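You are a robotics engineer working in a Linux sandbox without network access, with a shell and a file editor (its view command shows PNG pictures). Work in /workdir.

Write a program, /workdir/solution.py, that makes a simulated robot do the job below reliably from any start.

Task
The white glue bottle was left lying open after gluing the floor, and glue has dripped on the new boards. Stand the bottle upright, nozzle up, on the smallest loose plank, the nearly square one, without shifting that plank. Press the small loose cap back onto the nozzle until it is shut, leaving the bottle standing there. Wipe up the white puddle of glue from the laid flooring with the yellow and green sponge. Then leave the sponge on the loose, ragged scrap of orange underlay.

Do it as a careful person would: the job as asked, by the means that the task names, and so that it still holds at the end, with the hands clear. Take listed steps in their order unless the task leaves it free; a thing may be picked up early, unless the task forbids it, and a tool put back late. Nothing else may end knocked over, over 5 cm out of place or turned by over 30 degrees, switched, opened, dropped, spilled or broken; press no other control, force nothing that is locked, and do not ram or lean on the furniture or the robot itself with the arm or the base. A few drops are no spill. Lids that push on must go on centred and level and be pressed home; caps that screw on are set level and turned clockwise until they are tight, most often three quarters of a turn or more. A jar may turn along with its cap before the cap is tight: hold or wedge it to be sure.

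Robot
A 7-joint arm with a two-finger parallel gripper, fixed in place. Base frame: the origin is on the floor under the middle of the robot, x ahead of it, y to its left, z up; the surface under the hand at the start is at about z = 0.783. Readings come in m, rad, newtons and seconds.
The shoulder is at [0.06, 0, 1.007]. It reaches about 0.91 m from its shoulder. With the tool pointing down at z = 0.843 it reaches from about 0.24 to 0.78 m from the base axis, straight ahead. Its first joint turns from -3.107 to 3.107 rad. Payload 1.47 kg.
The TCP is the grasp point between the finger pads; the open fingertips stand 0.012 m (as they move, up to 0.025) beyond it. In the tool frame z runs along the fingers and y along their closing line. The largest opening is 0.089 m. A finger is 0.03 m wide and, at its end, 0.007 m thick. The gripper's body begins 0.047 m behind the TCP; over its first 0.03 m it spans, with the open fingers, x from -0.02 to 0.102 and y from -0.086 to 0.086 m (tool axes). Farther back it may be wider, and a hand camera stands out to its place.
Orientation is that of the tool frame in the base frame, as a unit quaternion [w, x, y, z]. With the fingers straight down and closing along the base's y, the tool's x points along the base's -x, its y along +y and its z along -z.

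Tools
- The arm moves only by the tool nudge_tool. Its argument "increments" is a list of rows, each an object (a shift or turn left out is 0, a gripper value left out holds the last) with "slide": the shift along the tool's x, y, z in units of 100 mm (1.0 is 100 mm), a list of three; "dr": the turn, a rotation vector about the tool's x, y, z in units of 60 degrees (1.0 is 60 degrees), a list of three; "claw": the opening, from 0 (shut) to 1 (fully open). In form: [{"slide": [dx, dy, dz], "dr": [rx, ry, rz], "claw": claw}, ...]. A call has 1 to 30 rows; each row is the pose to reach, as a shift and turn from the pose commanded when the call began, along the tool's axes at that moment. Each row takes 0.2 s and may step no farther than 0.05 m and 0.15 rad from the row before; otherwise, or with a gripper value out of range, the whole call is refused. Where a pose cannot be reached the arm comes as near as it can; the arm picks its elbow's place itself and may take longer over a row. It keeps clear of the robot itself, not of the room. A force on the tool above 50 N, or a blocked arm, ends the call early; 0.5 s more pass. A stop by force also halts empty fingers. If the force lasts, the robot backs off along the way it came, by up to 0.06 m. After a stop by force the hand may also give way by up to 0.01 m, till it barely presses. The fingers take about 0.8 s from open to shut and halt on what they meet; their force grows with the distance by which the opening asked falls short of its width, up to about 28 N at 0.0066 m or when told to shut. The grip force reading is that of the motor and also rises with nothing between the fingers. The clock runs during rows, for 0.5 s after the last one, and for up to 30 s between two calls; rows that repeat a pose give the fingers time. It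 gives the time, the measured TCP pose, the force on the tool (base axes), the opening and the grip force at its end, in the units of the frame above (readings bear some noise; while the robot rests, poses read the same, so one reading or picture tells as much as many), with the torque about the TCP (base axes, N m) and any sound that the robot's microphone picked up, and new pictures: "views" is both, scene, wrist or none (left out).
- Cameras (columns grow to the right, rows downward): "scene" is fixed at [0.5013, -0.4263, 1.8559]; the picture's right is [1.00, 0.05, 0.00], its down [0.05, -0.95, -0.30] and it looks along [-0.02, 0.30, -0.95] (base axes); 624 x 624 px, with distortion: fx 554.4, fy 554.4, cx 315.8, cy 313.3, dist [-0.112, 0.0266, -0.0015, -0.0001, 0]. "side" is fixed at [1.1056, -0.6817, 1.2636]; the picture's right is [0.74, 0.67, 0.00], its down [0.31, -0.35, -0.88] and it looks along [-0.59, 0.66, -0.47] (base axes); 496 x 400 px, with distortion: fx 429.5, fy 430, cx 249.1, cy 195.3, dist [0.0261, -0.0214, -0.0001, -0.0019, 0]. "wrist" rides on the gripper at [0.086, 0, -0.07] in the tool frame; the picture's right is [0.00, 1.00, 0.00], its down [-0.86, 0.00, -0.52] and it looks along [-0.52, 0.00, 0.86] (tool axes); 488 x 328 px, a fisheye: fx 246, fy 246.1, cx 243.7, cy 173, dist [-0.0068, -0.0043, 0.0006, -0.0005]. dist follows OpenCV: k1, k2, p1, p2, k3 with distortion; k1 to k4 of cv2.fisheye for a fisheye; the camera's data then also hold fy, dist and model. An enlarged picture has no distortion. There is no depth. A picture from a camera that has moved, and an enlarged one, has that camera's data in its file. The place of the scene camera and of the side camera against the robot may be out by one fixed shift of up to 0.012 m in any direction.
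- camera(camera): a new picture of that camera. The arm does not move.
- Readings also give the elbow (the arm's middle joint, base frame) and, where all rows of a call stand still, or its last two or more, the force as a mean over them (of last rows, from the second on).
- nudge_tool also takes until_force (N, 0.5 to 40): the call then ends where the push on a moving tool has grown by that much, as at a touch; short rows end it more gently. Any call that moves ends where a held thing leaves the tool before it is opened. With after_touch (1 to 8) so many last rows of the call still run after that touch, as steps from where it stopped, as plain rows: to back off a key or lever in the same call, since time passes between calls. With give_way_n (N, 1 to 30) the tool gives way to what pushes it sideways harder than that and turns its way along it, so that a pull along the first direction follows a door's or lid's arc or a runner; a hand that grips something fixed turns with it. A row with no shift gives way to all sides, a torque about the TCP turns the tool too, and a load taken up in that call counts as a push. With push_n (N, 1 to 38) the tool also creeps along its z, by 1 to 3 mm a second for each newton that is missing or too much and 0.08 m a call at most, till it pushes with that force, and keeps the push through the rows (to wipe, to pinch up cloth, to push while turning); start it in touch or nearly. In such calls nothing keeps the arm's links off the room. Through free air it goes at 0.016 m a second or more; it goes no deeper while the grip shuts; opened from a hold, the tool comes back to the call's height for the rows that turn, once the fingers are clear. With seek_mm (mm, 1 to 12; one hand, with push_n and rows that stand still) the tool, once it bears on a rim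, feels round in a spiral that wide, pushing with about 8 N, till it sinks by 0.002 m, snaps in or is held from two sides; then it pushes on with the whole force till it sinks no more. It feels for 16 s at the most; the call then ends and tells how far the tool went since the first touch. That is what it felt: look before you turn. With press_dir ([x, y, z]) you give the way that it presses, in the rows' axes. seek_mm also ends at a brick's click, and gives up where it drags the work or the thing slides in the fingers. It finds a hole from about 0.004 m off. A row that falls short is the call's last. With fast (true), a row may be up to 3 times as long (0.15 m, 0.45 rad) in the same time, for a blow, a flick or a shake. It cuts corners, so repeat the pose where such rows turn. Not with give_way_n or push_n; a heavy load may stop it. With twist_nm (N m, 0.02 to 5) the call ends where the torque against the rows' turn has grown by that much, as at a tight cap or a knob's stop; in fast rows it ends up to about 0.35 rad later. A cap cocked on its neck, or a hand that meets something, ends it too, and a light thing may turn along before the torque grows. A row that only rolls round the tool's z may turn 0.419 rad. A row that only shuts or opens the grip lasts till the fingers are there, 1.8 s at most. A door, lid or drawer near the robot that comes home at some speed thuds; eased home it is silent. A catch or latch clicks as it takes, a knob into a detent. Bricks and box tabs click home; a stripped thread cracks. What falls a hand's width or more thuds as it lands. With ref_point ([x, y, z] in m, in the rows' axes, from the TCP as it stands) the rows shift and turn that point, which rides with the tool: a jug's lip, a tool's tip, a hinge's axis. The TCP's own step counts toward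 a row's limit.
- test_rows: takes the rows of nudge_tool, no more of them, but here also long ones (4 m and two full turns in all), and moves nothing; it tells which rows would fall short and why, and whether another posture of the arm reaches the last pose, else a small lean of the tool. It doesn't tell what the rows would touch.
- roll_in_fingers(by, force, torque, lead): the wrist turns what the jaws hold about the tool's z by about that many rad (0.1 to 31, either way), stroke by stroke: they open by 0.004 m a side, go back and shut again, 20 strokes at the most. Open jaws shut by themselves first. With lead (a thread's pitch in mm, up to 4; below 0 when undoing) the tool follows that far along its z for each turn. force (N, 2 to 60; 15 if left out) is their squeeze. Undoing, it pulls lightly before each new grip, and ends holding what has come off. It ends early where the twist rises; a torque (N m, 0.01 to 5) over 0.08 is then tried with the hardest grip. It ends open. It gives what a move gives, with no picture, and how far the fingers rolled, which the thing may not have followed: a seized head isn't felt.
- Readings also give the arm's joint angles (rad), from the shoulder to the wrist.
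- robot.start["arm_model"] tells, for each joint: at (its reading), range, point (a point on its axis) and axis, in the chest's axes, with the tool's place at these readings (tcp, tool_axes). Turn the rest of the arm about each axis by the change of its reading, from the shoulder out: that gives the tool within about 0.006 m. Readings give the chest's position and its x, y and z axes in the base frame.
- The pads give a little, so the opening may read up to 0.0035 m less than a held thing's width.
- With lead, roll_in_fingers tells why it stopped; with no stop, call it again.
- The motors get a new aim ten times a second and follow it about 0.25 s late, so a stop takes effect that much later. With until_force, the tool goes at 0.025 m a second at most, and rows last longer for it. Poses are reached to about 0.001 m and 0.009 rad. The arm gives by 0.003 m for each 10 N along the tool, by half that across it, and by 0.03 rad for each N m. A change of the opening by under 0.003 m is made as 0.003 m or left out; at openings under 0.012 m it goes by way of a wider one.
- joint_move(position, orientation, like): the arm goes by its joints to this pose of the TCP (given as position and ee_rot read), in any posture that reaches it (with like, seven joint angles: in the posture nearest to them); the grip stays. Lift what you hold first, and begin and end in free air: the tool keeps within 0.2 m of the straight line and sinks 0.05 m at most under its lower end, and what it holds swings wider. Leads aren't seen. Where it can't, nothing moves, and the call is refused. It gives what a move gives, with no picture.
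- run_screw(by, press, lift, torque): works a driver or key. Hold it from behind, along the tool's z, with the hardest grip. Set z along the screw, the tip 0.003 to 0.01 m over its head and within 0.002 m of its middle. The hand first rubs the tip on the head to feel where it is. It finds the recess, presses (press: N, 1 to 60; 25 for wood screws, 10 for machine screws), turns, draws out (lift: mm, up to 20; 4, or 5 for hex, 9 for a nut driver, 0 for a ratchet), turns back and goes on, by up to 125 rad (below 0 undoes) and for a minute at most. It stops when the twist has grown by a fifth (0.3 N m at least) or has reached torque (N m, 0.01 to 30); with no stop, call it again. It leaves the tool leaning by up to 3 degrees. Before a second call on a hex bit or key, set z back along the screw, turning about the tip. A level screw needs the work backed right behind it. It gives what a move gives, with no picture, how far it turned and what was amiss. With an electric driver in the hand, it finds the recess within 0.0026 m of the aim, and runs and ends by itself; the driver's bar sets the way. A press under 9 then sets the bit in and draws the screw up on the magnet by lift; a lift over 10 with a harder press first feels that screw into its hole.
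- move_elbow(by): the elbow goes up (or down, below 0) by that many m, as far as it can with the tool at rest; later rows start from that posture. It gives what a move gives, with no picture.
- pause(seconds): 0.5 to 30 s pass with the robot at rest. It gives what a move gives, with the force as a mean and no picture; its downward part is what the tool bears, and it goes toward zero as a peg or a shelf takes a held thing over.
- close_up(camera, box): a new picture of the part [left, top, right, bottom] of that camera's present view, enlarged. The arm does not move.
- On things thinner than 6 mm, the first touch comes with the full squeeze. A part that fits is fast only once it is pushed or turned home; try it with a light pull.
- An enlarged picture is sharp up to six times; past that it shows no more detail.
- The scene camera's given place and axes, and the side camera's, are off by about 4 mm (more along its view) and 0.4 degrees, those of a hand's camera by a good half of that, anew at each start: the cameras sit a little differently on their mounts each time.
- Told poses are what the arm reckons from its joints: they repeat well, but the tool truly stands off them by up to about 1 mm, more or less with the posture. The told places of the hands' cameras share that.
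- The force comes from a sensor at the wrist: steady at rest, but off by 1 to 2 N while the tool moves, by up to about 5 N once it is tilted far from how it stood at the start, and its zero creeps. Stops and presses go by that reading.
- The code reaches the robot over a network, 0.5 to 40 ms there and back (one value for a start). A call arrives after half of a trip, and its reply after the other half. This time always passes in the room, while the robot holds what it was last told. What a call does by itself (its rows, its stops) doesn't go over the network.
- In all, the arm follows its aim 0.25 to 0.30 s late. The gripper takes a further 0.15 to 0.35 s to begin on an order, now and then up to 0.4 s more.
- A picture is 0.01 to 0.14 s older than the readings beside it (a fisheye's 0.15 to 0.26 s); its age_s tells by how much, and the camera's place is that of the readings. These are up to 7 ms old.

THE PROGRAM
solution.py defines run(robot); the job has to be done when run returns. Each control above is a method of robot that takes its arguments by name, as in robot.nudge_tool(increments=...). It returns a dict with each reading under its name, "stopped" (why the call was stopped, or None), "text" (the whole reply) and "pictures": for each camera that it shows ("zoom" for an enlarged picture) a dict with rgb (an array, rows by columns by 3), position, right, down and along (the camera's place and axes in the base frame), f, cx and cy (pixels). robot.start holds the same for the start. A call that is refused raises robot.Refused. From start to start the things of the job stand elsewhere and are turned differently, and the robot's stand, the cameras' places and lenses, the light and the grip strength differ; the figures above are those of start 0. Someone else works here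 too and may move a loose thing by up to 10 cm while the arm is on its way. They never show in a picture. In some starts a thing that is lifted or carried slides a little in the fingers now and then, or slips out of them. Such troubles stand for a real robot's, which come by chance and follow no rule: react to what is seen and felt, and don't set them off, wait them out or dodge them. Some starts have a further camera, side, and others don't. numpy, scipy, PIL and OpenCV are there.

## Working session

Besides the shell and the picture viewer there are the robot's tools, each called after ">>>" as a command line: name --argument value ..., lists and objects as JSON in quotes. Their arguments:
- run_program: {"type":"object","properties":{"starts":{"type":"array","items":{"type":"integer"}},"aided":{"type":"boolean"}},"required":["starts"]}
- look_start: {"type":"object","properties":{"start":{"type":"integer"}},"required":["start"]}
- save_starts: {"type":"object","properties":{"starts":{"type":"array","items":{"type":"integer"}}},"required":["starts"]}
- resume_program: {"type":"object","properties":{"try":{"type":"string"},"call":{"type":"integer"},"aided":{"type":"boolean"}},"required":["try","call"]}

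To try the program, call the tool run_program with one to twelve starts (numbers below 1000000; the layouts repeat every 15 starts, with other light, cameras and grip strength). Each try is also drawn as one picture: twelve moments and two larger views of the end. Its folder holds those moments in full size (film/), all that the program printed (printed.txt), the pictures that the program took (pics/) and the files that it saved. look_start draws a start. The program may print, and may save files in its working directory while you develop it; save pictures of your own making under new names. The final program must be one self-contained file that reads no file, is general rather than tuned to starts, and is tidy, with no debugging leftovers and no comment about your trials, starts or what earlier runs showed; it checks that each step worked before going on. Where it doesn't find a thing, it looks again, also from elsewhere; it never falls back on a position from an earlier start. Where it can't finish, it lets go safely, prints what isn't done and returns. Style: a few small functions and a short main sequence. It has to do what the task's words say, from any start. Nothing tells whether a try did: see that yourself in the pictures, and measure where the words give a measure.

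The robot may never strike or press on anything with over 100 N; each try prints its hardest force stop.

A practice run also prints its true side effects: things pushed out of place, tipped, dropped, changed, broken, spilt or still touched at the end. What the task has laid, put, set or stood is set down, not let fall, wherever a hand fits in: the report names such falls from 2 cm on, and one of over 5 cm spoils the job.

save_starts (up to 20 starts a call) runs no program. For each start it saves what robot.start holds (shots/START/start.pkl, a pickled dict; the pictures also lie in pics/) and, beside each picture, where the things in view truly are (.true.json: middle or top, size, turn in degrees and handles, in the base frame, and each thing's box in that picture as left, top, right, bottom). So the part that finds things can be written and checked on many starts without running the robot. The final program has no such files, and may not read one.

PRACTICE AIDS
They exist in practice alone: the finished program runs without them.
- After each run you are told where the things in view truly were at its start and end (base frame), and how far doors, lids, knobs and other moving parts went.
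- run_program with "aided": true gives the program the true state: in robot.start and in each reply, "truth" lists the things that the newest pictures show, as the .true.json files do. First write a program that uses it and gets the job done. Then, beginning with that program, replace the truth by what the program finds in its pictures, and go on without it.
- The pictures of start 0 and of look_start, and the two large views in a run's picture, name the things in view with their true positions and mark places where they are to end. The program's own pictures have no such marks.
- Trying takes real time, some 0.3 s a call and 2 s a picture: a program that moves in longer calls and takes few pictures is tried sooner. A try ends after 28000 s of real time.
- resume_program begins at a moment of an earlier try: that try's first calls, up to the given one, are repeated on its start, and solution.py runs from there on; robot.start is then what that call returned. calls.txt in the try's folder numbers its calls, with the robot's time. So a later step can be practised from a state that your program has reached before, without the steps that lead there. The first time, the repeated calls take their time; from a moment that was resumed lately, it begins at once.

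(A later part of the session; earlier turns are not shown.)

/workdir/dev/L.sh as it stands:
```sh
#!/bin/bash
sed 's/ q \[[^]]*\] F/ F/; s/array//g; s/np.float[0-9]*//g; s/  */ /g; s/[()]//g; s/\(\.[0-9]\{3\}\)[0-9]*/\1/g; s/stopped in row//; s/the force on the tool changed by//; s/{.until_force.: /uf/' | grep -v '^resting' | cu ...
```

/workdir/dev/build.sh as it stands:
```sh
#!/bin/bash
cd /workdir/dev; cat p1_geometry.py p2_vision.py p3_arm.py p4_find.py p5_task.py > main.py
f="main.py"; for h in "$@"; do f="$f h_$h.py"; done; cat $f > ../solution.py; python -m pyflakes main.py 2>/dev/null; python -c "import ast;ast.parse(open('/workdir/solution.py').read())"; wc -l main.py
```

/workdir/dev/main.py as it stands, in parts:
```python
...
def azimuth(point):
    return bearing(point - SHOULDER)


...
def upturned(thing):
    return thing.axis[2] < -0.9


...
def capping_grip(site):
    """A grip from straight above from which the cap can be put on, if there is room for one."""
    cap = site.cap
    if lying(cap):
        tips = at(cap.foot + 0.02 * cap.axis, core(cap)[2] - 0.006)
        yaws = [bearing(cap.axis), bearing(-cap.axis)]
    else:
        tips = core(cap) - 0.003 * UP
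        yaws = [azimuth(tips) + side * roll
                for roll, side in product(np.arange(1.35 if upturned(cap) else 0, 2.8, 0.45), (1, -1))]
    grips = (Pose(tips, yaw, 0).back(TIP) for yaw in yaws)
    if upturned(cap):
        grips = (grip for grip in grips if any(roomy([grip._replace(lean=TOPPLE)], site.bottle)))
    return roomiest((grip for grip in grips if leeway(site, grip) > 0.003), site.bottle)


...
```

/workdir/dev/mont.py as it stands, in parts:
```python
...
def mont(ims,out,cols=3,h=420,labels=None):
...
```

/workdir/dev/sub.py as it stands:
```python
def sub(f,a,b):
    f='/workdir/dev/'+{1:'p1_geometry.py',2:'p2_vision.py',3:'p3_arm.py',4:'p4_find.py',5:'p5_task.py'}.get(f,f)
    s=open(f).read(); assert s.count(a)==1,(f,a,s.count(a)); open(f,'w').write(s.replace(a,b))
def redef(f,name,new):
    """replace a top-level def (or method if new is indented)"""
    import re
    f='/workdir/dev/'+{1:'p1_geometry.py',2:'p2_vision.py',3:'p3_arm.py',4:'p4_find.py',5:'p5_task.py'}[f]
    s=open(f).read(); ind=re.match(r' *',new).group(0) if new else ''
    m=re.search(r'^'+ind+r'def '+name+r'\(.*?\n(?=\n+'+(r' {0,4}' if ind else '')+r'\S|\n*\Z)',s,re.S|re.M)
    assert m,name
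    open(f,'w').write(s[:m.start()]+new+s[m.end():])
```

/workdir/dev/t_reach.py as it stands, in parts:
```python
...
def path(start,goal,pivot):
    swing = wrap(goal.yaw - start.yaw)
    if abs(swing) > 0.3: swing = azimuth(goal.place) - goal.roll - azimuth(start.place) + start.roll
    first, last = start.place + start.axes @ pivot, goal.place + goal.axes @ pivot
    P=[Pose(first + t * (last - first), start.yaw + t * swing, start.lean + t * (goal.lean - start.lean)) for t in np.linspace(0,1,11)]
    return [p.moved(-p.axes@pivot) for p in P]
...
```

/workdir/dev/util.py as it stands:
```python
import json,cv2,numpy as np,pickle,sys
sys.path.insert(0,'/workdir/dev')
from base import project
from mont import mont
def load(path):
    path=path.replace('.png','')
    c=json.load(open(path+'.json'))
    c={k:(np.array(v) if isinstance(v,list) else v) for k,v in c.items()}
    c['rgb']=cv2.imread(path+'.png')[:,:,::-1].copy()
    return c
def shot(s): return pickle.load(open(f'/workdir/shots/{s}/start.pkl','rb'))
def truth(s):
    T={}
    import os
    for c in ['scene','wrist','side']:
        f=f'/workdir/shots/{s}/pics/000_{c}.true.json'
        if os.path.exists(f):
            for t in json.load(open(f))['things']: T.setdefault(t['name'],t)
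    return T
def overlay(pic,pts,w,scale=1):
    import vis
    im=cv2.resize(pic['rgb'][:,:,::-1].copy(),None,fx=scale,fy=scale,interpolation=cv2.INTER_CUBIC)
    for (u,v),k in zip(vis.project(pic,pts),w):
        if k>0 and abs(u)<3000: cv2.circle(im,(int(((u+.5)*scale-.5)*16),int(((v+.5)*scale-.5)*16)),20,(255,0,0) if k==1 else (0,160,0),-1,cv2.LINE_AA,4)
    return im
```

```bash
cd /workdir/runs; grep -v '^resting' 045_start4041/log.txt | sed 's/array//g; s/np.float[0-9]*//g; s/  */ /g' | cut -c1-150 | awk '/^ 9[3-9] |^ 10[0-6] |cap_on|PRINT|snap/' ; echo; grep -v '^resting' 046_start4041/log.txt | sed 's/array//g; s/np.float[0-9]*//g; s/  */ /g' | cut -c1-150 | awk 'NR<14 || /cap_on|PRINT|snap/'; cd ../dev; cat t_end.py; python t_end.py 043
```

```text
cap_on [33s] (0.25, ([0.383 , 0.2964, 1.0105]), ([0., 0., 1.])) err [ 40. 446.4 213. ] tilt 180
 93 nudge 953.0 [0.3422, -0.1506, 0.8729] q [-0.4, -0.4, -0.0, 2.7, -0.0, 0.8, -1.3] F [0.3, 0.6, 0.1] 0.0888 0.1 
 94 nudge 954.8 [0.342, -0.1506, 0.8731] q [-0.4, -0.4, -0.0, 2.7, -0.0, 0.8, -1.3] F [0.4, 0.5, -0.1] 0.0268 0.1 
 95 nudge 956.9 [0.3422, -0.1508, 0.834] q [-0.4, -0.3, -0.0, 2.7, -0.0, 0.7, -1.3] F [0.2, 0.3, -0.1] 0.0268 0.1 {'until_force': 5} 
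 96 nudge 958.5 [0.3421, -0.1509, 0.8339] q [-0.4, -0.3, -0.0, 2.7, -0.0, 0.7, -1.3] F [0.3, 0.3, 0.1] 0.0163 24.2 
 97 nudge 959.9 [0.3419, -0.1509, 0.864] q [-0.4, -0.4, -0.1, 2.7, -0.0, 0.8, -1.3] F [0.3, 0.4, -0.1] 0.0163 23.7 
 98 nudge 962.7 [0.3425, -0.1508, 0.8639] q [-0.2, -0.1, -0.8, 2.7, 0.9, 1.1, -2.5] F [0.4, 0.0, -0.1] 0.0163 23.7 
 99 nudge 963.4 [0.3416, -0.1515, 0.8635] q [-0.2, -0.2, -0.8, 2.7, 0.9, 1.1, -2.5] F [0.2, 0.4, -0.3] 0.0163 24.2 
 100 nudge 966.4 [0.3419, -0.1504, 0.8252] q [-0.2, 0.0, -0.8, 2.6, 1.0, 1.1, -2.6] F [0.5, -0.3, 0.5] 0.0163 23.6 {'until_force': 4} stopped in row 1
 101 nudge 967.5 [0.3419, -0.1504, 0.8251] q [-0.2, 0.0, -0.8, 2.6, 1.0, 1.1, -2.6] F [0.6, 0.1, -0.1] 0.0271 0.0 
 102 nudge 968.9 [0.2907, -0.2102, 0.8875] q [-0.3, -0.1, -0.9, 2.5, 0.7, 1.3, -2.5] F [0.6, 0.6, -0.2] 0.0271 0.2 
 103 nudge 970.5 [0.2908, -0.2101, 0.8875] q [-0.3, -0.1, -0.9, 2.5, 0.7, 1.3, -2.5] F [0.6, 0.3, -0.1] 0.0888 0.0 
 104 nudge 972.9 [0.2904, -0.2102, 1.1298] q [-0.4, -0.5, -0.7, 2.1, 0.5, 1.7, -1.9] F [0.2, 0.2, -0.2] 0.0888 0.1 
 105 nudge 975.5 [0.2909, -0.2105, 1.1302] q [-0.5, -0.5, -0.2, 2.1, -0.1, 1.6, -1.5] F [0.4, 0.3, 0.2] 0.0888 0.0 
 106 joint 977.9 [0.1158, -0.3253, 1.1304] q [-1.4, -0.5, -0.0, 2.0, -0.0, 1.6, 0.0] F [0.7, 0.2, -0.2] 0.0888 0.0 
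cap_on [173s] (0.26, ([0.3828, 0.2966, 1.0105]), ([0., 0., 1.])) err [ 32.8 441.6 219. ] tilt 95
cap_on [232s] (0.6, ([0.3808, 0.2967, 1.0149]), ([0., 0., 1.])) err [-0.2 0.7 0.4] tilt 0
PRINT The job is done.

 1 pause 975.9 [0.3339, -0.1439, 0.9215] q [-0.5, -0.8, -0.3, 3.0, -2.7, -0.1, 2.4] F [0.3, 0.5, -0.1] 0.0264 0.0 
 4 nudge 976.8 [0.3339, -0.1439, 0.9215] q [-0.5, -0.8, -0.3, 3.0, -2.7, -0.1, 2.4] F [0.3, 0.6, -0.1] 0.0264 0.0 {'out of reach, approached as far as
PRINT Looking again: a pose was out of reach
 5 nudge 978.4 [0.3339, -0.1439, 0.9215] q [-0.5, -0.8, -0.3, 3.0, -2.7, -0.1, 2.4] F [0.2, 0.4, -0.4] 0.0888 0.1 
 6 nudge 979.2 [0.3339, -0.1439, 0.9215] q [-0.5, -0.8, -0.3, 3.0, -2.7, -0.1, 2.4] F [0.2, 0.5, -0.3] 0.0888 0.0 {'out of reach, approached as far as
 7 nudge 981.8 [0.3337, -0.1442, 0.922] q [-2.3, -0.1, 1.7, 2.2, -3.0, -1.0, 3.0] F [0.2, 0.5, 0.1] 0.0888 0.0 
 8 nudge 982.6 [0.3336, -0.1443, 0.9217] q [-2.3, -0.1, 1.7, 2.2, -3.0, -1.0, 3.0] F [0.2, 0.2, 0.0] 0.0888 0.1 
 9 nudge 984.1 [0.334, -0.1442, 1.022] q [-2.1, -0.4, 1.3, 2.0, -2.8, -1.3, 2.7] F [-0.3, 0.5, -0.3] 0.0888 0.1 
 10 nudge 984.9 [0.334, -0.1442, 1.0217] q [-2.1, -0.4, 1.3, 2.0, -2.8, -1.3, 2.7] F [0.3, 0.4, -0.1] 0.0888 0.0 
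 11 nudge 986.2 [0.3344, -0.1445, 1.13] q [-2.2, -0.4, 1.2, 1.6, -2.8, -1.6, 2.7] F [0.2, 0.5, -0.3] 0.0888 0.0 
 12 nudge 987.0 [0.3341, -0.1444, 1.1295] q [-2.2, -0.4, 1.2, 1.6, -2.8, -1.6, 2.7] F [0.3, 0.4, 0.0] 0.0888 0.0 
 13 nudge 987.8 [0.3342, -0.1447, 1.1306] q [-2.2, -0.4, 1.2, 1.6, -2.8, -1.6, 2.7] F [0.6, 0.6, 0.0] 0.0888 0.0 
 14 joint 992.9 [0.1167, -0.325, 1.1296] q [-1.3, -0.5, -0.0, 2.0, -0.0, 1.6, 0.0] F [0.1, 0.3, 0.0] 0.0888 0.2 
cap_on [100s] (0.25, ([0.3828, 0.2965, 1.0106]), ([0., 0., 1.])) err [ 28.8 451.5 219.1] tilt 95
cap_on [196s] (0.6, ([0.3815, 0.2958, 1.015 ]), ([0., 0., 1.])) err [-0.5 0.8 0.5] tilt 0
PRINT The job is done.
# mosaics of the floor round the puddle after the last wipe (from the wrist looks), works with or without the log
import sys,time,glob,re; sys.path.insert(0,'/workdir/dev')
from util import load as _load,shot,truth,overlay,mont
exec(open('/workdir/dev/main.py').read())
ims=[];labs=[];num=lambda f:int(f.split('/')[-1].split('_')[0])
def load(f):
    p=_load(f); p['cast']=colour_cast(p) if 'scene' in f else np.ones(3,np.float32); return p
for d in sorted(glob.glob(f'/workdir/runs/{sys.argv[1]}*')):
    S=sorted(glob.glob(d+'/pics/*_scene.png'),key=num)
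    c=puddle_in(None,load(S[1])).middle
    W=[load(f) for f in sorted(glob.glob(d+'/pics/*_wrist.png'),key=num)]
    W=[w for w in W if abs(w['position'][2]-BOARDS-.37)<.004 and apart(w['position'],c)<.17]
    if len(W)<3: print('no wipe',d); continue
    out=np.zeros((320,320,3),np.uint8); bestv=np.full((320,320),9.)
    for w in W[-3:]:
        p=Plan(w,BOARDS,c[:2],0.16,0.001); uv=project(w,p.points)[:320,:320]
        rgb=cv2.remap(w['rgb'],uv,None,cv2.INTER_LINEAR); v=abs(uv[...,1]-60)/100; v[(uv[...,1]<1)|(uv[...,1]>112)]=9
        out[v<bestv]=rgb[v<bestv]; bestv=np.minimum(v,bestv)
    ims.append(out[::-1,:,::-1].copy()); labs.append(d[-3:]+f' {len(W)//3}')
mont(ims,'/workdir/pics/m.png',6,210,labs)
no wipe /workdir/runs/043_start4041
```

View /workdir/pics/m.png

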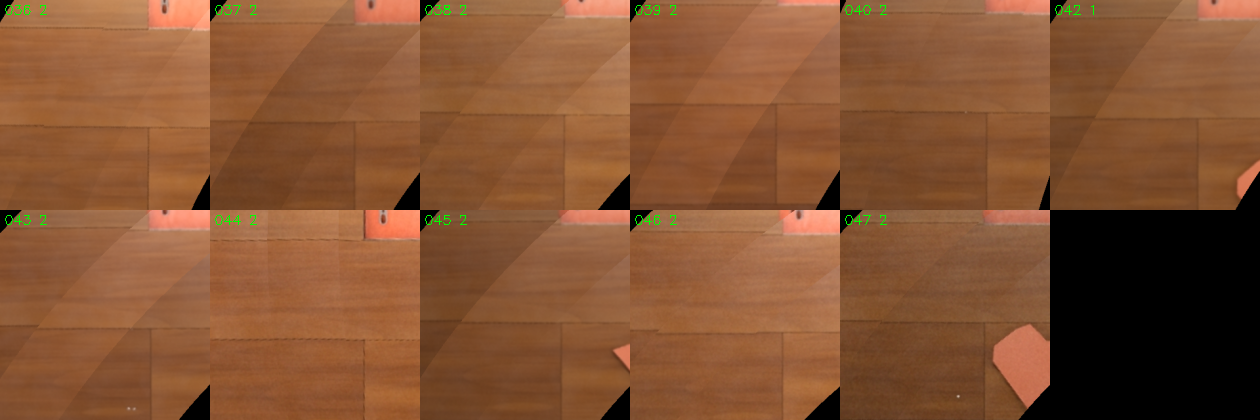

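```bash
cd /workdir/dev; cat > t_caps.py <<'E'
import sys,glob; sys.path.insert(0,'/workdir/dev')
from util import load as _load,mont
num=lambda f:int(f.split('/')[-1].split('_')[0])
ims=[];labs=[]
for d in sorted(glob.glob(f'/workdir/runs/{sys.argv[1]}*')):
    f=sorted(glob.glob(d+'/pics/*_zoom.png'),key=num)[-1]
    ims.append(_load(f)['rgb'][:,:,::-1].copy()); labs.append(d.split('start')[-1])
mont(ims,'/workdir/pics/m2.png',6,210,labs)
E
python t_caps.py 043; python - <<'E'
from sub import *
sub(5,'''        yaws = [azimuth(tips) + side * roll
                for roll, side in product(np.arange(1.35 if upturned(cap) else 0, 2.8, 0.45), (1, -1))]
''','''        rolls = (1.35, 0.9, 1.8) if upturned(cap) else np.arange(0, 2.8, 0.45)
        yaws = [azimuth(tips) + side * roll for roll, side in product(rolls, (1, -1))]
''')
E
./build.sh; grep -n "def capping_grip" -A18 main.py
```

```text
1100 main.py
831:def capping_grip(site):
832-    """A grip from straight above from which the cap can be put on, if there is room for one."""
833-    cap = site.cap
834-    if lying(cap):
835-        tips = at(cap.foot + 0.02 * cap.axis, core(cap)[2] - 0.006)
836-        yaws = [bearing(cap.axis), bearing(-cap.axis)]
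837-    else:
838-        tips = core(cap) - 0.003 * UP
839-        rolls = (1.35, 0.9, 1.8) if upturned(cap) else np.arange(0, 2.8, 0.45)
840-        yaws = [azimuth(tips) + side * roll for roll, side in product(rolls, (1, -1))]
841-    grips = (Pose(tips, yaw, 0).back(TIP) for yaw in yaws)
842-    if upturned(cap):
843-        grips = (grip for grip in grips if any(roomy([grip._replace(lean=TOPPLE)], site.bottle)))
844-    return roomiest((grip for grip in grips if leeway(site, grip) > 0.003), site.bottle)
845-
846-
847-def cap_grip(site):
848-    """A capping grip, or else a pinch with the fingers' corners that will do to move the cap."""
849-    cap, pinches = site.cap, []
```

View /workdir/pics/m2.png

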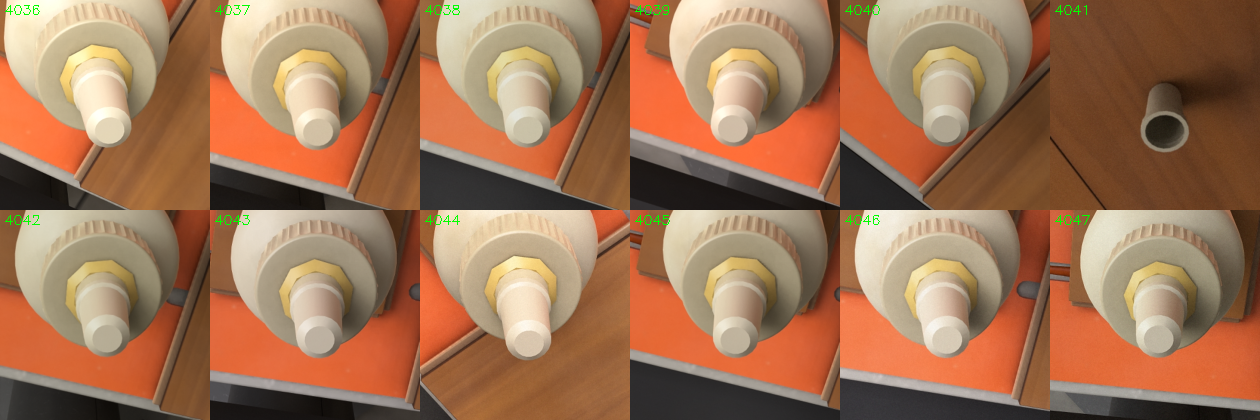

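```bash
cd /workdir/dev; ./build.sh; cmp main.py ../solution.py; awk 'length>120' ../solution.py | wc -l
```

```text
1100 main.py
0
```

>>> run_program --starts '[5048,5049,5050,5051,5052,5053,5054,5055,5056,5057,5058,5059]'

```text
start 5048: the program ran to its end; ended at 508 s after 319 calls; force stops 0; side effects: none; picture: runs/047_start5048/film.png
truly, at the start (base frame, m): floor glue bottle middle [0.75, 0.078, 0.813], turned -73.0 degrees; short plank middle [0.378, 0.037, 0.79], turned 0.0 degrees; sponge middle [0.434, -0.093, 0.814]; underlay scrap middle [0.701, -0.502, 0.799], turned 69.0 degrees; full plank middle [0.705, 0.292, 0.82], turned -82.0 degrees; full plank middle [0.701, 0.283, 0.805], turned -83.0 degrees; full plank middle [0.697, 0.274, 0.79], turned -84.0 degrees; nozzle cap middle [0.58, -0.1, 0.796], turned -90.0 degrees
truly, at the end (base frame, m): floor glue bottle middle [0.38, 0.039, 0.917], turned 21.0 degrees; short plank middle [0.378, 0.037, 0.79], turned 0.0 degrees; sponge middle [0.705, -0.52, 0.817]; underlay scrap middle [0.701, -0.502, 0.799], turned 69.0 degrees; nozzle cap middle [0.38, 0.039, 1.028], turned -71.0 degrees
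The job is done.

start 5049: the program ran to its end; ended at 485 s after 309 calls; force stops 0; side effects: none; picture: runs/047_start5049/film.png
truly, at the start (base frame, m): floor glue bottle middle [0.75, 0.428, 0.813], turned -73.0 degrees; short plank middle [0.378, 0.387, 0.79], turned 0.0 degrees; sponge middle [0.361, 0.233, 0.814]; underlay scrap middle [0.772, -0.169, 0.799], turned -161.0 degrees; nozzle cap middle [0.58, 0.25, 0.796], turned -90.0 degrees
truly, at the end (base frame, m): floor glue bottle middle [0.38, 0.387, 0.917], turned -107.0 degrees; short plank middle [0.378, 0.387, 0.79], turned 0.0 degrees; sponge middle [0.783, -0.164, 0.817]; underlay scrap middle [0.772, -0.169, 0.799], turned -161.0 degrees
Looking again: the fingers lost their hold
The job is done.

start 5050: the program ran to its end; ended at 480 s after 334 calls; force stops 0; side effects: none; picture: runs/047_start5050/film.png
truly, at the start (base frame, m): floor glue bottle middle [0.7, 0.128, 0.813], turned -73.0 degrees; short plank middle [0.328, 0.087, 0.79], turned 0.0 degrees; sponge middle [0.251, -0.057, 0.814]; underlay scrap middle [0.621, -0.417, 0.799], turned 175.0 degrees; nozzle cap middle [0.53, -0.05, 0.796], turned -90.0 degrees
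truly, at the end (base frame, m): floor glue bottle middle [0.33, 0.09, 0.917], turned -106.0 degrees; short plank middle [0.328, 0.087, 0.79], turned 0.0 degrees; sponge middle [0.639, -0.415, 0.817]; underlay scrap middle [0.621, -0.416, 0.799], turned 175.0 degrees
Looking again: the fingers lost their hold
The job is done.

start 5051: the program ran to its end; ended at 472 s after 308 calls; force stops 0; side effects: none; picture: runs/047_start5051/film.png
truly, at the start (base frame, m): floor glue bottle middle [0.7, 0.078, 0.813], turned -73.0 degrees; short plank middle [0.328, 0.037, 0.79], turned 0.0 degrees; sponge middle [0.337, -0.115, 0.814]; underlay scrap middle [0.57, -0.579, 0.799], turned -101.0 degrees; nozzle cap middle [0.53, -0.1, 0.796], turned -90.0 degrees
truly, at the end (base frame, m): floor glue bottle middle [0.329, 0.039, 0.917], turned 23.0 degrees; short plank middle [0.328, 0.037, 0.79], turned 0.0 degrees; sponge middle [0.577, -0.566, 0.817]; underlay scrap middle [0.57, -0.579, 0.799], turned -101.0 degrees
The job is done.

start 5052: the program ran to its end; ended at 478 s after 325 calls; force stops 0; side effects: none; picture: runs/047_start5052/film.png
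truly, at the start (base frame, m): floor glue bottle middle [0.75, 0.078, 0.813], turned -73.0 degrees; short plank middle [0.378, 0.037, 0.79], turned 0.0 degrees; sponge middle [0.335, -0.092, 0.814]; underlay scrap middle [0.607, -0.456, 0.799], turned -6.0 degrees
truly, at the end (base frame, m): floor glue bottle middle [0.378, 0.037, 0.917], turned -169.0 degrees; short plank middle [0.378, 0.037, 0.79], turned 0.0 degrees; sponge middle [0.593, -0.456, 0.817]; underlay scrap middle [0.607, -0.456, 0.799], turned -6.0 degrees; nozzle cap middle [0.378, 0.037, 1.028], turned -72.0 degrees
The job is done.

start 5053: the program ran to its end; ended at 472 s after 306 calls; force stops 0; side effects: none; picture: runs/047_start5053/film.png
truly, at the start (base frame, m): floor glue bottle middle [0.75, 0.078, 0.813], turned -73.0 degrees; short plank middle [0.378, 0.037, 0.79], turned 0.0 degrees; sponge middle [0.38, -0.146, 0.814]; underlay scrap middle [0.663, -0.438, 0.799], turned 173.0 degrees; nozzle cap middle [0.58, -0.1, 0.796], turned -90.0 degrees
truly, at the end (base frame, m): floor glue bottle middle [0.38, 0.038, 0.917], turned -169.0 degrees; short plank middle [0.378, 0.037, 0.79], turned 0.0 degrees; sponge middle [0.673, -0.437, 0.817]; underlay scrap middle [0.663, -0.438, 0.799], turned 173.0 degrees; nozzle cap middle [0.38, 0.038, 1.028], turned -72.0 degrees
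The job is done.

start 5054: the program ran to its end; ended at 495 s after 320 calls; force stops 0; side effects: none; picture: runs/047_start5054/film.png
truly, at the start (base frame, m): floor glue bottle middle [0.8, 0.078, 0.813], turned -73.0 degrees; short plank middle [0.428, 0.037, 0.79], turned 0.0 degrees; sponge middle [0.342, -0.304, 0.814]; underlay scrap middle [0.667, -0.448, 0.799], turned 9.0 degrees; nozzle cap middle [0.63, -0.1, 0.796], turned -90.0 degrees
truly, at the end (base frame, m): floor glue bottle middle [0.431, 0.042, 0.917], turned 19.0 degrees; short plank middle [0.428, 0.037, 0.79], turned 0.0 degrees; sponge middle [0.657, -0.455, 0.817]; underlay scrap middle [0.668, -0.448, 0.799], turned 9.0 degrees; nozzle cap middle [0.431, 0.042, 1.028], turned -51.0 degrees
The job is done.

start 5055: the program ran to its end; ended at 462 s after 318 calls; force stops 0; side effects: none; picture: runs/047_start5055/film.png
truly, at the start (base frame, m): floor glue bottle middle [0.7, 0.178, 0.813], turned -73.0 degrees; short plank middle [0.328, 0.137, 0.79], turned 0.0 degrees; sponge middle [0.258, -0.026, 0.814]; underlay scrap middle [0.646, -0.337, 0.799], turned -2.0 degrees; full plank middle [0.655, 0.392, 0.82], turned -82.0 degrees; full plank middle [0.651, 0.383, 0.805], turned -83.0 degrees; full plank middle [0.647, 0.374, 0.79], turned -83.0 degrees
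truly, at the end (base frame, m): floor glue bottle middle [0.332, 0.137, 0.917], turned -149.0 degrees; short plank middle [0.328, 0.138, 0.79], turned 0.0 degrees; sponge middle [0.631, -0.337, 0.817]; underlay scrap middle [0.645, -0.337, 0.799], turned -2.0 degrees
The job is done.

start 5056: the program ran to its end; ended at 492 s after 335 calls; force stops 0; side effects: none; picture: runs/047_start5056/film.png
truly, at the start (base frame, m): floor glue bottle middle [0.75, 0.178, 0.813], turned -73.0 degrees; short plank middle [0.378, 0.137, 0.79], turned 0.0 degrees; sponge middle [0.383, -0.022, 0.814]; underlay scrap middle [0.605, -0.461, 0.799], turned 61.0 degrees; nozzle cap middle [0.58, 0.0, 0.796], turned -90.0 degrees; full plank middle [0.697, 0.374, 0.79], turned -84.0 degrees; full plank middle [0.701, 0.383, 0.805], turned -83.0 degrees; full plank middle [0.705, 0.392, 0.82], turned -82.0 degrees
truly, at the end (base frame, m): floor glue bottle middle [0.381, 0.136, 0.917], turned -152.0 degrees; short plank middle [0.378, 0.137, 0.79], turned 0.0 degrees; sponge middle [0.6, -0.474, 0.817]; underlay scrap middle [0.606, -0.461, 0.799], turned 61.0 degrees
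The job is done.

start 5057: the program ran to its end; ended at 509 s after 333 calls; force stops 0; side effects: none; picture: runs/047_start5057/film.png
truly, at the start (base frame, m): floor glue bottle middle [0.75, 0.128, 0.813], turned -73.0 degrees; short plank middle [0.378, 0.087, 0.79], turned 0.0 degrees; sponge middle [0.403, -0.135, 0.814]; underlay scrap middle [0.706, -0.488, 0.799], turned -46.0 degrees; nozzle cap middle [0.58, -0.05, 0.796], turned -90.0 degrees
truly, at the end (base frame, m): floor glue bottle middle [0.384, 0.092, 0.917], turned 30.0 degrees; short plank middle [0.378, 0.087, 0.79], turned 0.0 degrees; sponge middle [0.7, -0.482, 0.817]; underlay scrap middle [0.706, -0.488, 0.799], turned -46.0 degrees
The job is done.

start 5058: the program ran to its end; ended at 627 s after 408 calls; force stops 0; side effects: none; picture: runs/047_start5058/film.png
truly, at the start (base frame, m): floor glue bottle middle [0.7, 0.128, 0.813], turned -73.0 degrees; short plank middle [0.328, 0.087, 0.79], turned 0.0 degrees; sponge middle [0.347, -0.067, 0.814]; underlay scrap middle [0.559, -0.489, 0.799], turned -107.0 degrees; nozzle cap middle [0.53, -0.05, 0.796], turned -90.0 degrees
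truly, at the end (base frame, m): floor glue bottle middle [0.333, 0.088, 0.917], turned -164.0 degrees; short plank middle [0.328, 0.087, 0.79], turned 0.0 degrees; sponge middle [0.561, -0.473, 0.817]; underlay scrap middle [0.558, -0.489, 0.799], turned -107.0 degrees
Looking again: the fingers lost their hold
The job is done.

start 5059: the program ran to its end; ended at 546 s after 377 calls; force stops 0; side effects: none; picture: runs/047_start5059/film.png
truly, at the start (base frame, m): floor glue bottle middle [0.75, 0.178, 0.813], turned -73.0 degrees; short plank middle [0.378, 0.137, 0.79], turned 0.0 degrees; sponge middle [0.332, -0.01, 0.814]; underlay scrap middle [0.704, -0.385, 0.799], turned -25.0 degrees; nozzle cap middle [0.58, 0.0, 0.796], turned -90.0 degrees
truly, at the end (base frame, m): floor glue bottle middle [0.38, 0.14, 0.917], turned -153.0 degrees; short plank middle [0.378, 0.137, 0.79], turned 0.0 degrees; sponge middle [0.693, -0.382, 0.817]; underlay scrap middle [0.704, -0.385, 0.799], turned -25.0 degrees
The job is done.
```

```bash
cd /workdir/dev; python t_end.py 047; python t_caps.py 047; python - <<'E'
import cv2,numpy as np
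a,b=cv2.imread('/workdir/pics/m.png'),cv2.imread('/workdir/pics/m2.png')
cv2.imwrite('/workdir/pics/m3.png',np.vstack([a,b]))
E
```

```text
(no output)
```

View /workdir/pics/m3.png

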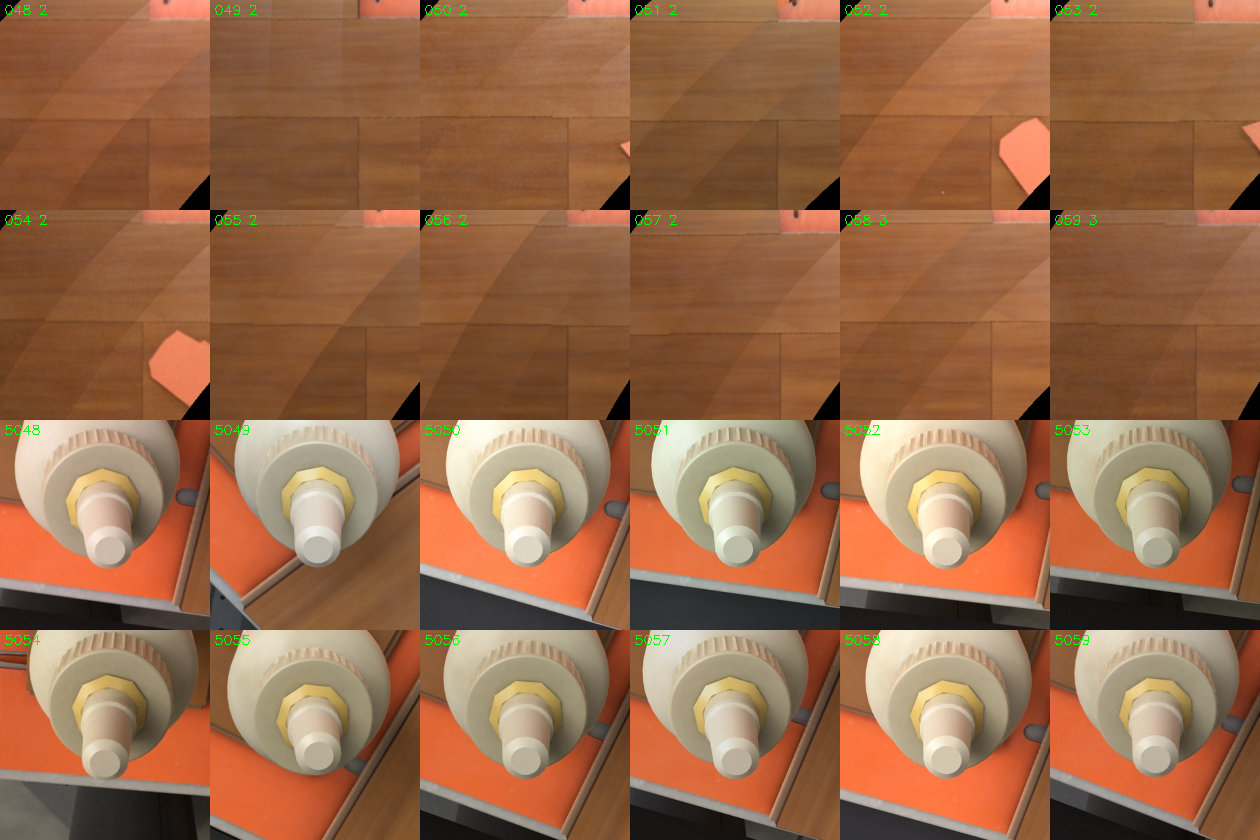

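View /workdir/runs/047_start5058/film.png

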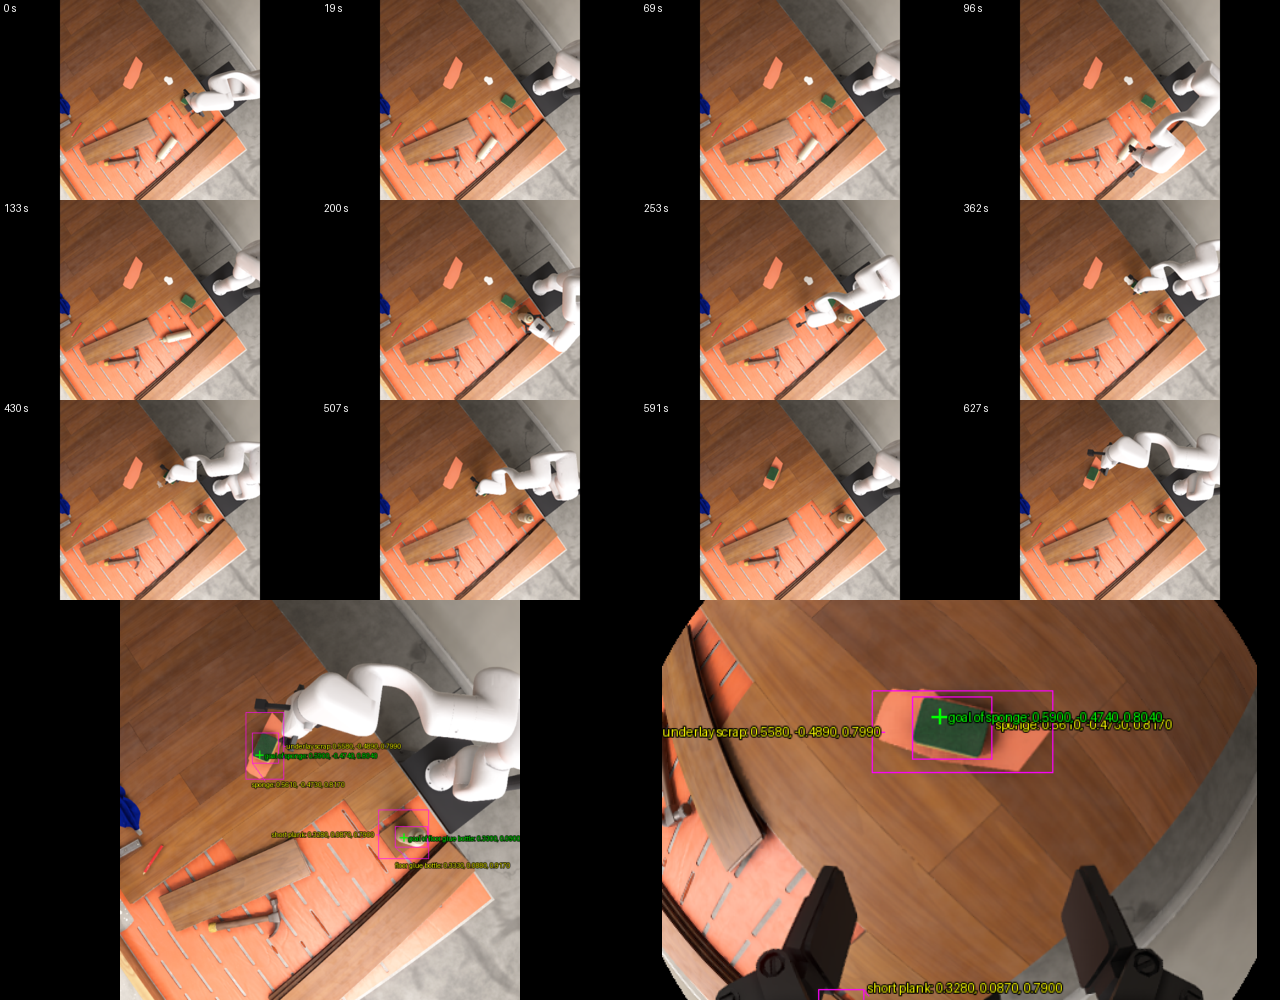

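>>> run_program --starts '[6060,6061,6062,6063,6064,6065,6066,6067,6068,6069,6070,6071]'

```text
start 6060: the program ran to its end; ended at 488 s after 332 calls; force stops 0; side effects: none; picture: runs/048_start6060/film.png
truly, at the start (base frame, m): floor glue bottle middle [0.7, 0.178, 0.813], turned -73.0 degrees; short plank middle [0.328, 0.137, 0.79], turned 0.0 degrees; sponge middle [0.258, -0.026, 0.814]; underlay scrap middle [0.645, -0.337, 0.799], turned -2.0 degrees; nozzle cap middle [0.53, 0.0, 0.796], turned -90.0 degrees
truly, at the end (base frame, m): floor glue bottle middle [0.329, 0.139, 0.917], turned -149.0 degrees; short plank middle [0.328, 0.137, 0.79], turned 0.0 degrees; sponge middle [0.631, -0.341, 0.817]; underlay scrap middle [0.645, -0.337, 0.799], turned -2.0 degrees
The job is done.

start 6061: the program ran to its end; ended at 512 s after 335 calls; force stops 0; side effects: none; picture: runs/048_start6061/film.png
truly, at the start (base frame, m): floor glue bottle middle [0.75, 0.178, 0.813], turned -73.0 degrees; short plank middle [0.378, 0.137, 0.79], turned 0.0 degrees; sponge middle [0.383, -0.022, 0.814]; underlay scrap middle [0.605, -0.461, 0.799], turned 61.0 degrees; nozzle cap middle [0.58, 0.0, 0.796], turned -90.0 degrees
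truly, at the end (base frame, m): floor glue bottle middle [0.38, 0.136, 0.917], turned -153.0 degrees; short plank middle [0.378, 0.137, 0.79], turned 0.0 degrees; sponge middle [0.599, -0.474, 0.817]; underlay scrap middle [0.605, -0.461, 0.799], turned 61.0 degrees
The job is done.

start 6062: the program ran to its end; ended at 491 s after 320 calls; force stops 0; side effects: none; picture: runs/048_start6062/film.png
truly, at the start (base frame, m): floor glue bottle middle [0.75, 0.128, 0.813], turned -73.0 degrees; short plank middle [0.378, 0.087, 0.79], turned 0.0 degrees; sponge middle [0.403, -0.135, 0.814]; underlay scrap middle [0.706, -0.488, 0.799], turned -46.0 degrees
truly, at the end (base frame, m): floor glue bottle middle [0.381, 0.084, 0.917], turned -161.0 degrees; short plank middle [0.378, 0.087, 0.79], turned 0.0 degrees; sponge middle [0.696, -0.483, 0.817]; underlay scrap middle [0.706, -0.488, 0.799], turned -46.0 degrees
The job is done.

start 6063: the program ran to its end; ended at 501 s after 332 calls; force stops 0; side effects: none; picture: runs/048_start6063/film.png
truly, at the start (base frame, m): floor glue bottle middle [0.7, 0.128, 0.813], turned -73.0 degrees; short plank middle [0.328, 0.087, 0.79], turned 0.0 degrees; sponge middle [0.347, -0.067, 0.814]; underlay scrap middle [0.559, -0.489, 0.799], turned -107.0 degrees; full plank middle [0.655, 0.342, 0.82], turned -82.0 degrees; full plank middle [0.651, 0.333, 0.805], turned -83.0 degrees; full plank middle [0.647, 0.324, 0.79], turned -84.0 degrees; nozzle cap middle [0.53, -0.05, 0.796], turned -90.0 degrees
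truly, at the end (base frame, m): floor glue bottle middle [0.332, 0.089, 0.917], turned -157.0 degrees; short plank middle [0.328, 0.087, 0.79], turned 0.0 degrees; sponge middle [0.562, -0.475, 0.817]; underlay scrap middle [0.559, -0.489, 0.799], turned -107.0 degrees
The job is done.

start 6064: the program ran to its end; ended at 535 s after 344 calls; force stops 0; side effects: none; picture: runs/048_start6064/film.png
truly, at the start (base frame, m): floor glue bottle middle [0.75, 0.178, 0.813], turned -73.0 degrees; short plank middle [0.378, 0.137, 0.79], turned 0.0 degrees; sponge middle [0.332, -0.01, 0.814]; underlay scrap middle [0.704, -0.385, 0.799], turned -25.0 degrees; nozzle cap middle [0.58, 0.0, 0.796], turned -90.0 degrees; full plank middle [0.705, 0.392, 0.82], turned -82.0 degrees; full plank middle [0.701, 0.383, 0.805], turned -83.0 degrees; full plank middle [0.697, 0.374, 0.79], turned -84.0 degrees
truly, at the end (base frame, m): floor glue bottle middle [0.38, 0.139, 0.917], turned -153.0 degrees; short plank middle [0.378, 0.137, 0.79], turned 0.0 degrees; sponge middle [0.693, -0.381, 0.817]; underlay scrap middle [0.704, -0.385, 0.799], turned -25.0 degrees
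The job is done.

start 6065: the program ran to its end; ended at 480 s after 321 calls; force stops 0; side effects: none; picture: runs/048_start6065/film.png
truly, at the start (base frame, m): floor glue bottle middle [0.7, 0.278, 0.813], turned -73.0 degrees; short plank middle [0.328, 0.237, 0.79], turned 0.0 degrees; sponge middle [0.274, 0.077, 0.814]; underlay scrap middle [0.641, -0.357, 0.799], turned -130.0 degrees; nozzle cap middle [0.53, 0.1, 0.796], turned -90.0 degrees
truly, at the end (base frame, m): floor glue bottle middle [0.33, 0.238, 0.917], turned -134.0 degrees; short plank middle [0.328, 0.237, 0.79], turned 0.0 degrees; sponge middle [0.651, -0.345, 0.817]; underlay scrap middle [0.641, -0.357, 0.799], turned -130.0 degrees
The job is done.

start 6066: the program ran to its end; ended at 512 s after 319 calls; force stops 0; side effects: none; picture: runs/048_start6066/film.png
truly, at the start (base frame, m): floor glue bottle middle [0.75, 0.328, 0.813], turned -73.0 degrees; short plank middle [0.378, 0.287, 0.79], turned 0.0 degrees; sponge middle [0.314, 0.132, 0.814]; underlay scrap middle [0.768, -0.265, 0.799], turned -32.0 degrees; nozzle cap middle [0.58, 0.15, 0.796], turned -90.0 degrees
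truly, at the end (base frame, m): floor glue bottle middle [0.381, 0.292, 0.917], turned -134.0 degrees; short plank middle [0.378, 0.287, 0.79], turned 0.0 degrees; sponge middle [0.757, -0.262, 0.817]; underlay scrap middle [0.768, -0.265, 0.799], turned -32.0 degrees
The job is done.

start 6067: the program ran to its end; ended at 614 s after 392 calls; force stops 0; side effects: none; picture: runs/048_start6067/film.png
truly, at the start (base frame, m): floor glue bottle middle [0.8, 0.128, 0.813], turned -73.0 degrees; short plank middle [0.428, 0.087, 0.79], turned 0.0 degrees; sponge middle [0.478, -0.145, 0.814]; underlay scrap middle [0.707, -0.456, 0.799], turned -3.0 degrees
truly, at the end (base frame, m): floor glue bottle middle [0.429, 0.089, 0.917], turned 24.0 degrees; short plank middle [0.428, 0.087, 0.79], turned 0.0 degrees; sponge middle [0.695, -0.457, 0.817]; underlay scrap middle [0.706, -0.455, 0.799], turned -3.0 degrees; nozzle cap middle [0.429, 0.089, 1.028], turned -40.0 degrees
Looking again: the fingers lost their hold
Looking again: the fingers lost their hold
The job is done.

start 6068: the program ran to its end; ended at 681 s after 461 calls; force stops 0; side effects: none; picture: runs/048_start6068/film.png
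truly, at the start (base frame, m): floor glue bottle middle [0.75, 0.078, 0.813], turned -73.0 degrees; short plank middle [0.378, 0.037, 0.79], turned 0.0 degrees; sponge middle [0.434, -0.093, 0.814]; underlay scrap middle [0.701, -0.502, 0.799], turned 69.0 degrees; nozzle cap middle [0.58, -0.1, 0.796], turned -90.0 degrees; full plank middle [0.705, 0.292, 0.82], turned -82.0 degrees
truly, at the end (base frame, m): floor glue bottle middle [0.38, 0.04, 0.917], turned 23.0 degrees; short plank middle [0.378, 0.037, 0.79], turned 0.0 degrees; sponge middle [0.702, -0.52, 0.817]; underlay scrap middle [0.7, -0.502, 0.799], turned 69.0 degrees; nozzle cap middle [0.38, 0.04, 1.028], turned -70.0 degrees
Looking again: the fingers lost their hold
Looking again: the bottle slid down in the fingers
The job is done.

start 6069: the program ran to its end; ended at 501 s after 321 calls; force stops 0; side effects: none; picture: runs/048_start6069/film.png
truly, at the start (base frame, m): floor glue bottle middle [0.75, 0.428, 0.813], turned -73.0 degrees; short plank middle [0.378, 0.387, 0.79], turned 0.0 degrees; sponge middle [0.361, 0.233, 0.814]; underlay scrap middle [0.772, -0.169, 0.799], turned -161.0 degrees; nozzle cap middle [0.58, 0.25, 0.796], turned -90.0 degrees
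truly, at the end (base frame, m): floor glue bottle middle [0.377, 0.389, 0.917], turned -125.0 degrees; short plank middle [0.378, 0.387, 0.79], turned 0.0 degrees; sponge middle [0.791, -0.163, 0.817]; underlay scrap middle [0.772, -0.169, 0.799], turned -161.0 degrees
The job is done.

start 6070: the program ran to its end; ended at 473 s after 308 calls; force stops 0; side effects: none; picture: runs/048_start6070/film.png
truly, at the start (base frame, m): floor glue bottle middle [0.7, 0.128, 0.813], turned -73.0 degrees; short plank middle [0.328, 0.087, 0.79], turned 0.0 degrees; sponge middle [0.251, -0.057, 0.814]; underlay scrap middle [0.621, -0.417, 0.799], turned 175.0 degrees; nozzle cap middle [0.53, -0.05, 0.796], turned -90.0 degrees
truly, at the end (base frame, m): floor glue bottle middle [0.332, 0.088, 0.917], turned -158.0 degrees; short plank middle [0.328, 0.087, 0.79], turned 0.0 degrees; sponge middle [0.642, -0.419, 0.817]; underlay scrap middle [0.621, -0.416, 0.799], turned 175.0 degrees
The job is done.

start 6071: the program ran to its end; ended at 477 s after 308 calls; force stops 0; side effects: none; picture: runs/048_start6071/film.png
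truly, at the start (base frame, m): floor glue bottle middle [0.7, 0.078, 0.813], turned -73.0 degrees; short plank middle [0.328, 0.037, 0.79], turned 0.0 degrees; sponge middle [0.337, -0.115, 0.814]; underlay scrap middle [0.57, -0.579, 0.799], turned -101.0 degrees; nozzle cap middle [0.53, -0.1, 0.796], turned -90.0 degrees
truly, at the end (base frame, m): floor glue bottle middle [0.33, 0.041, 0.917], turned 23.0 degrees; short plank middle [0.328, 0.037, 0.79], turned 0.0 degrees; sponge middle [0.575, -0.564, 0.817]; underlay scrap middle [0.57, -0.579, 0.799], turned -101.0 degrees
The job is done.
```

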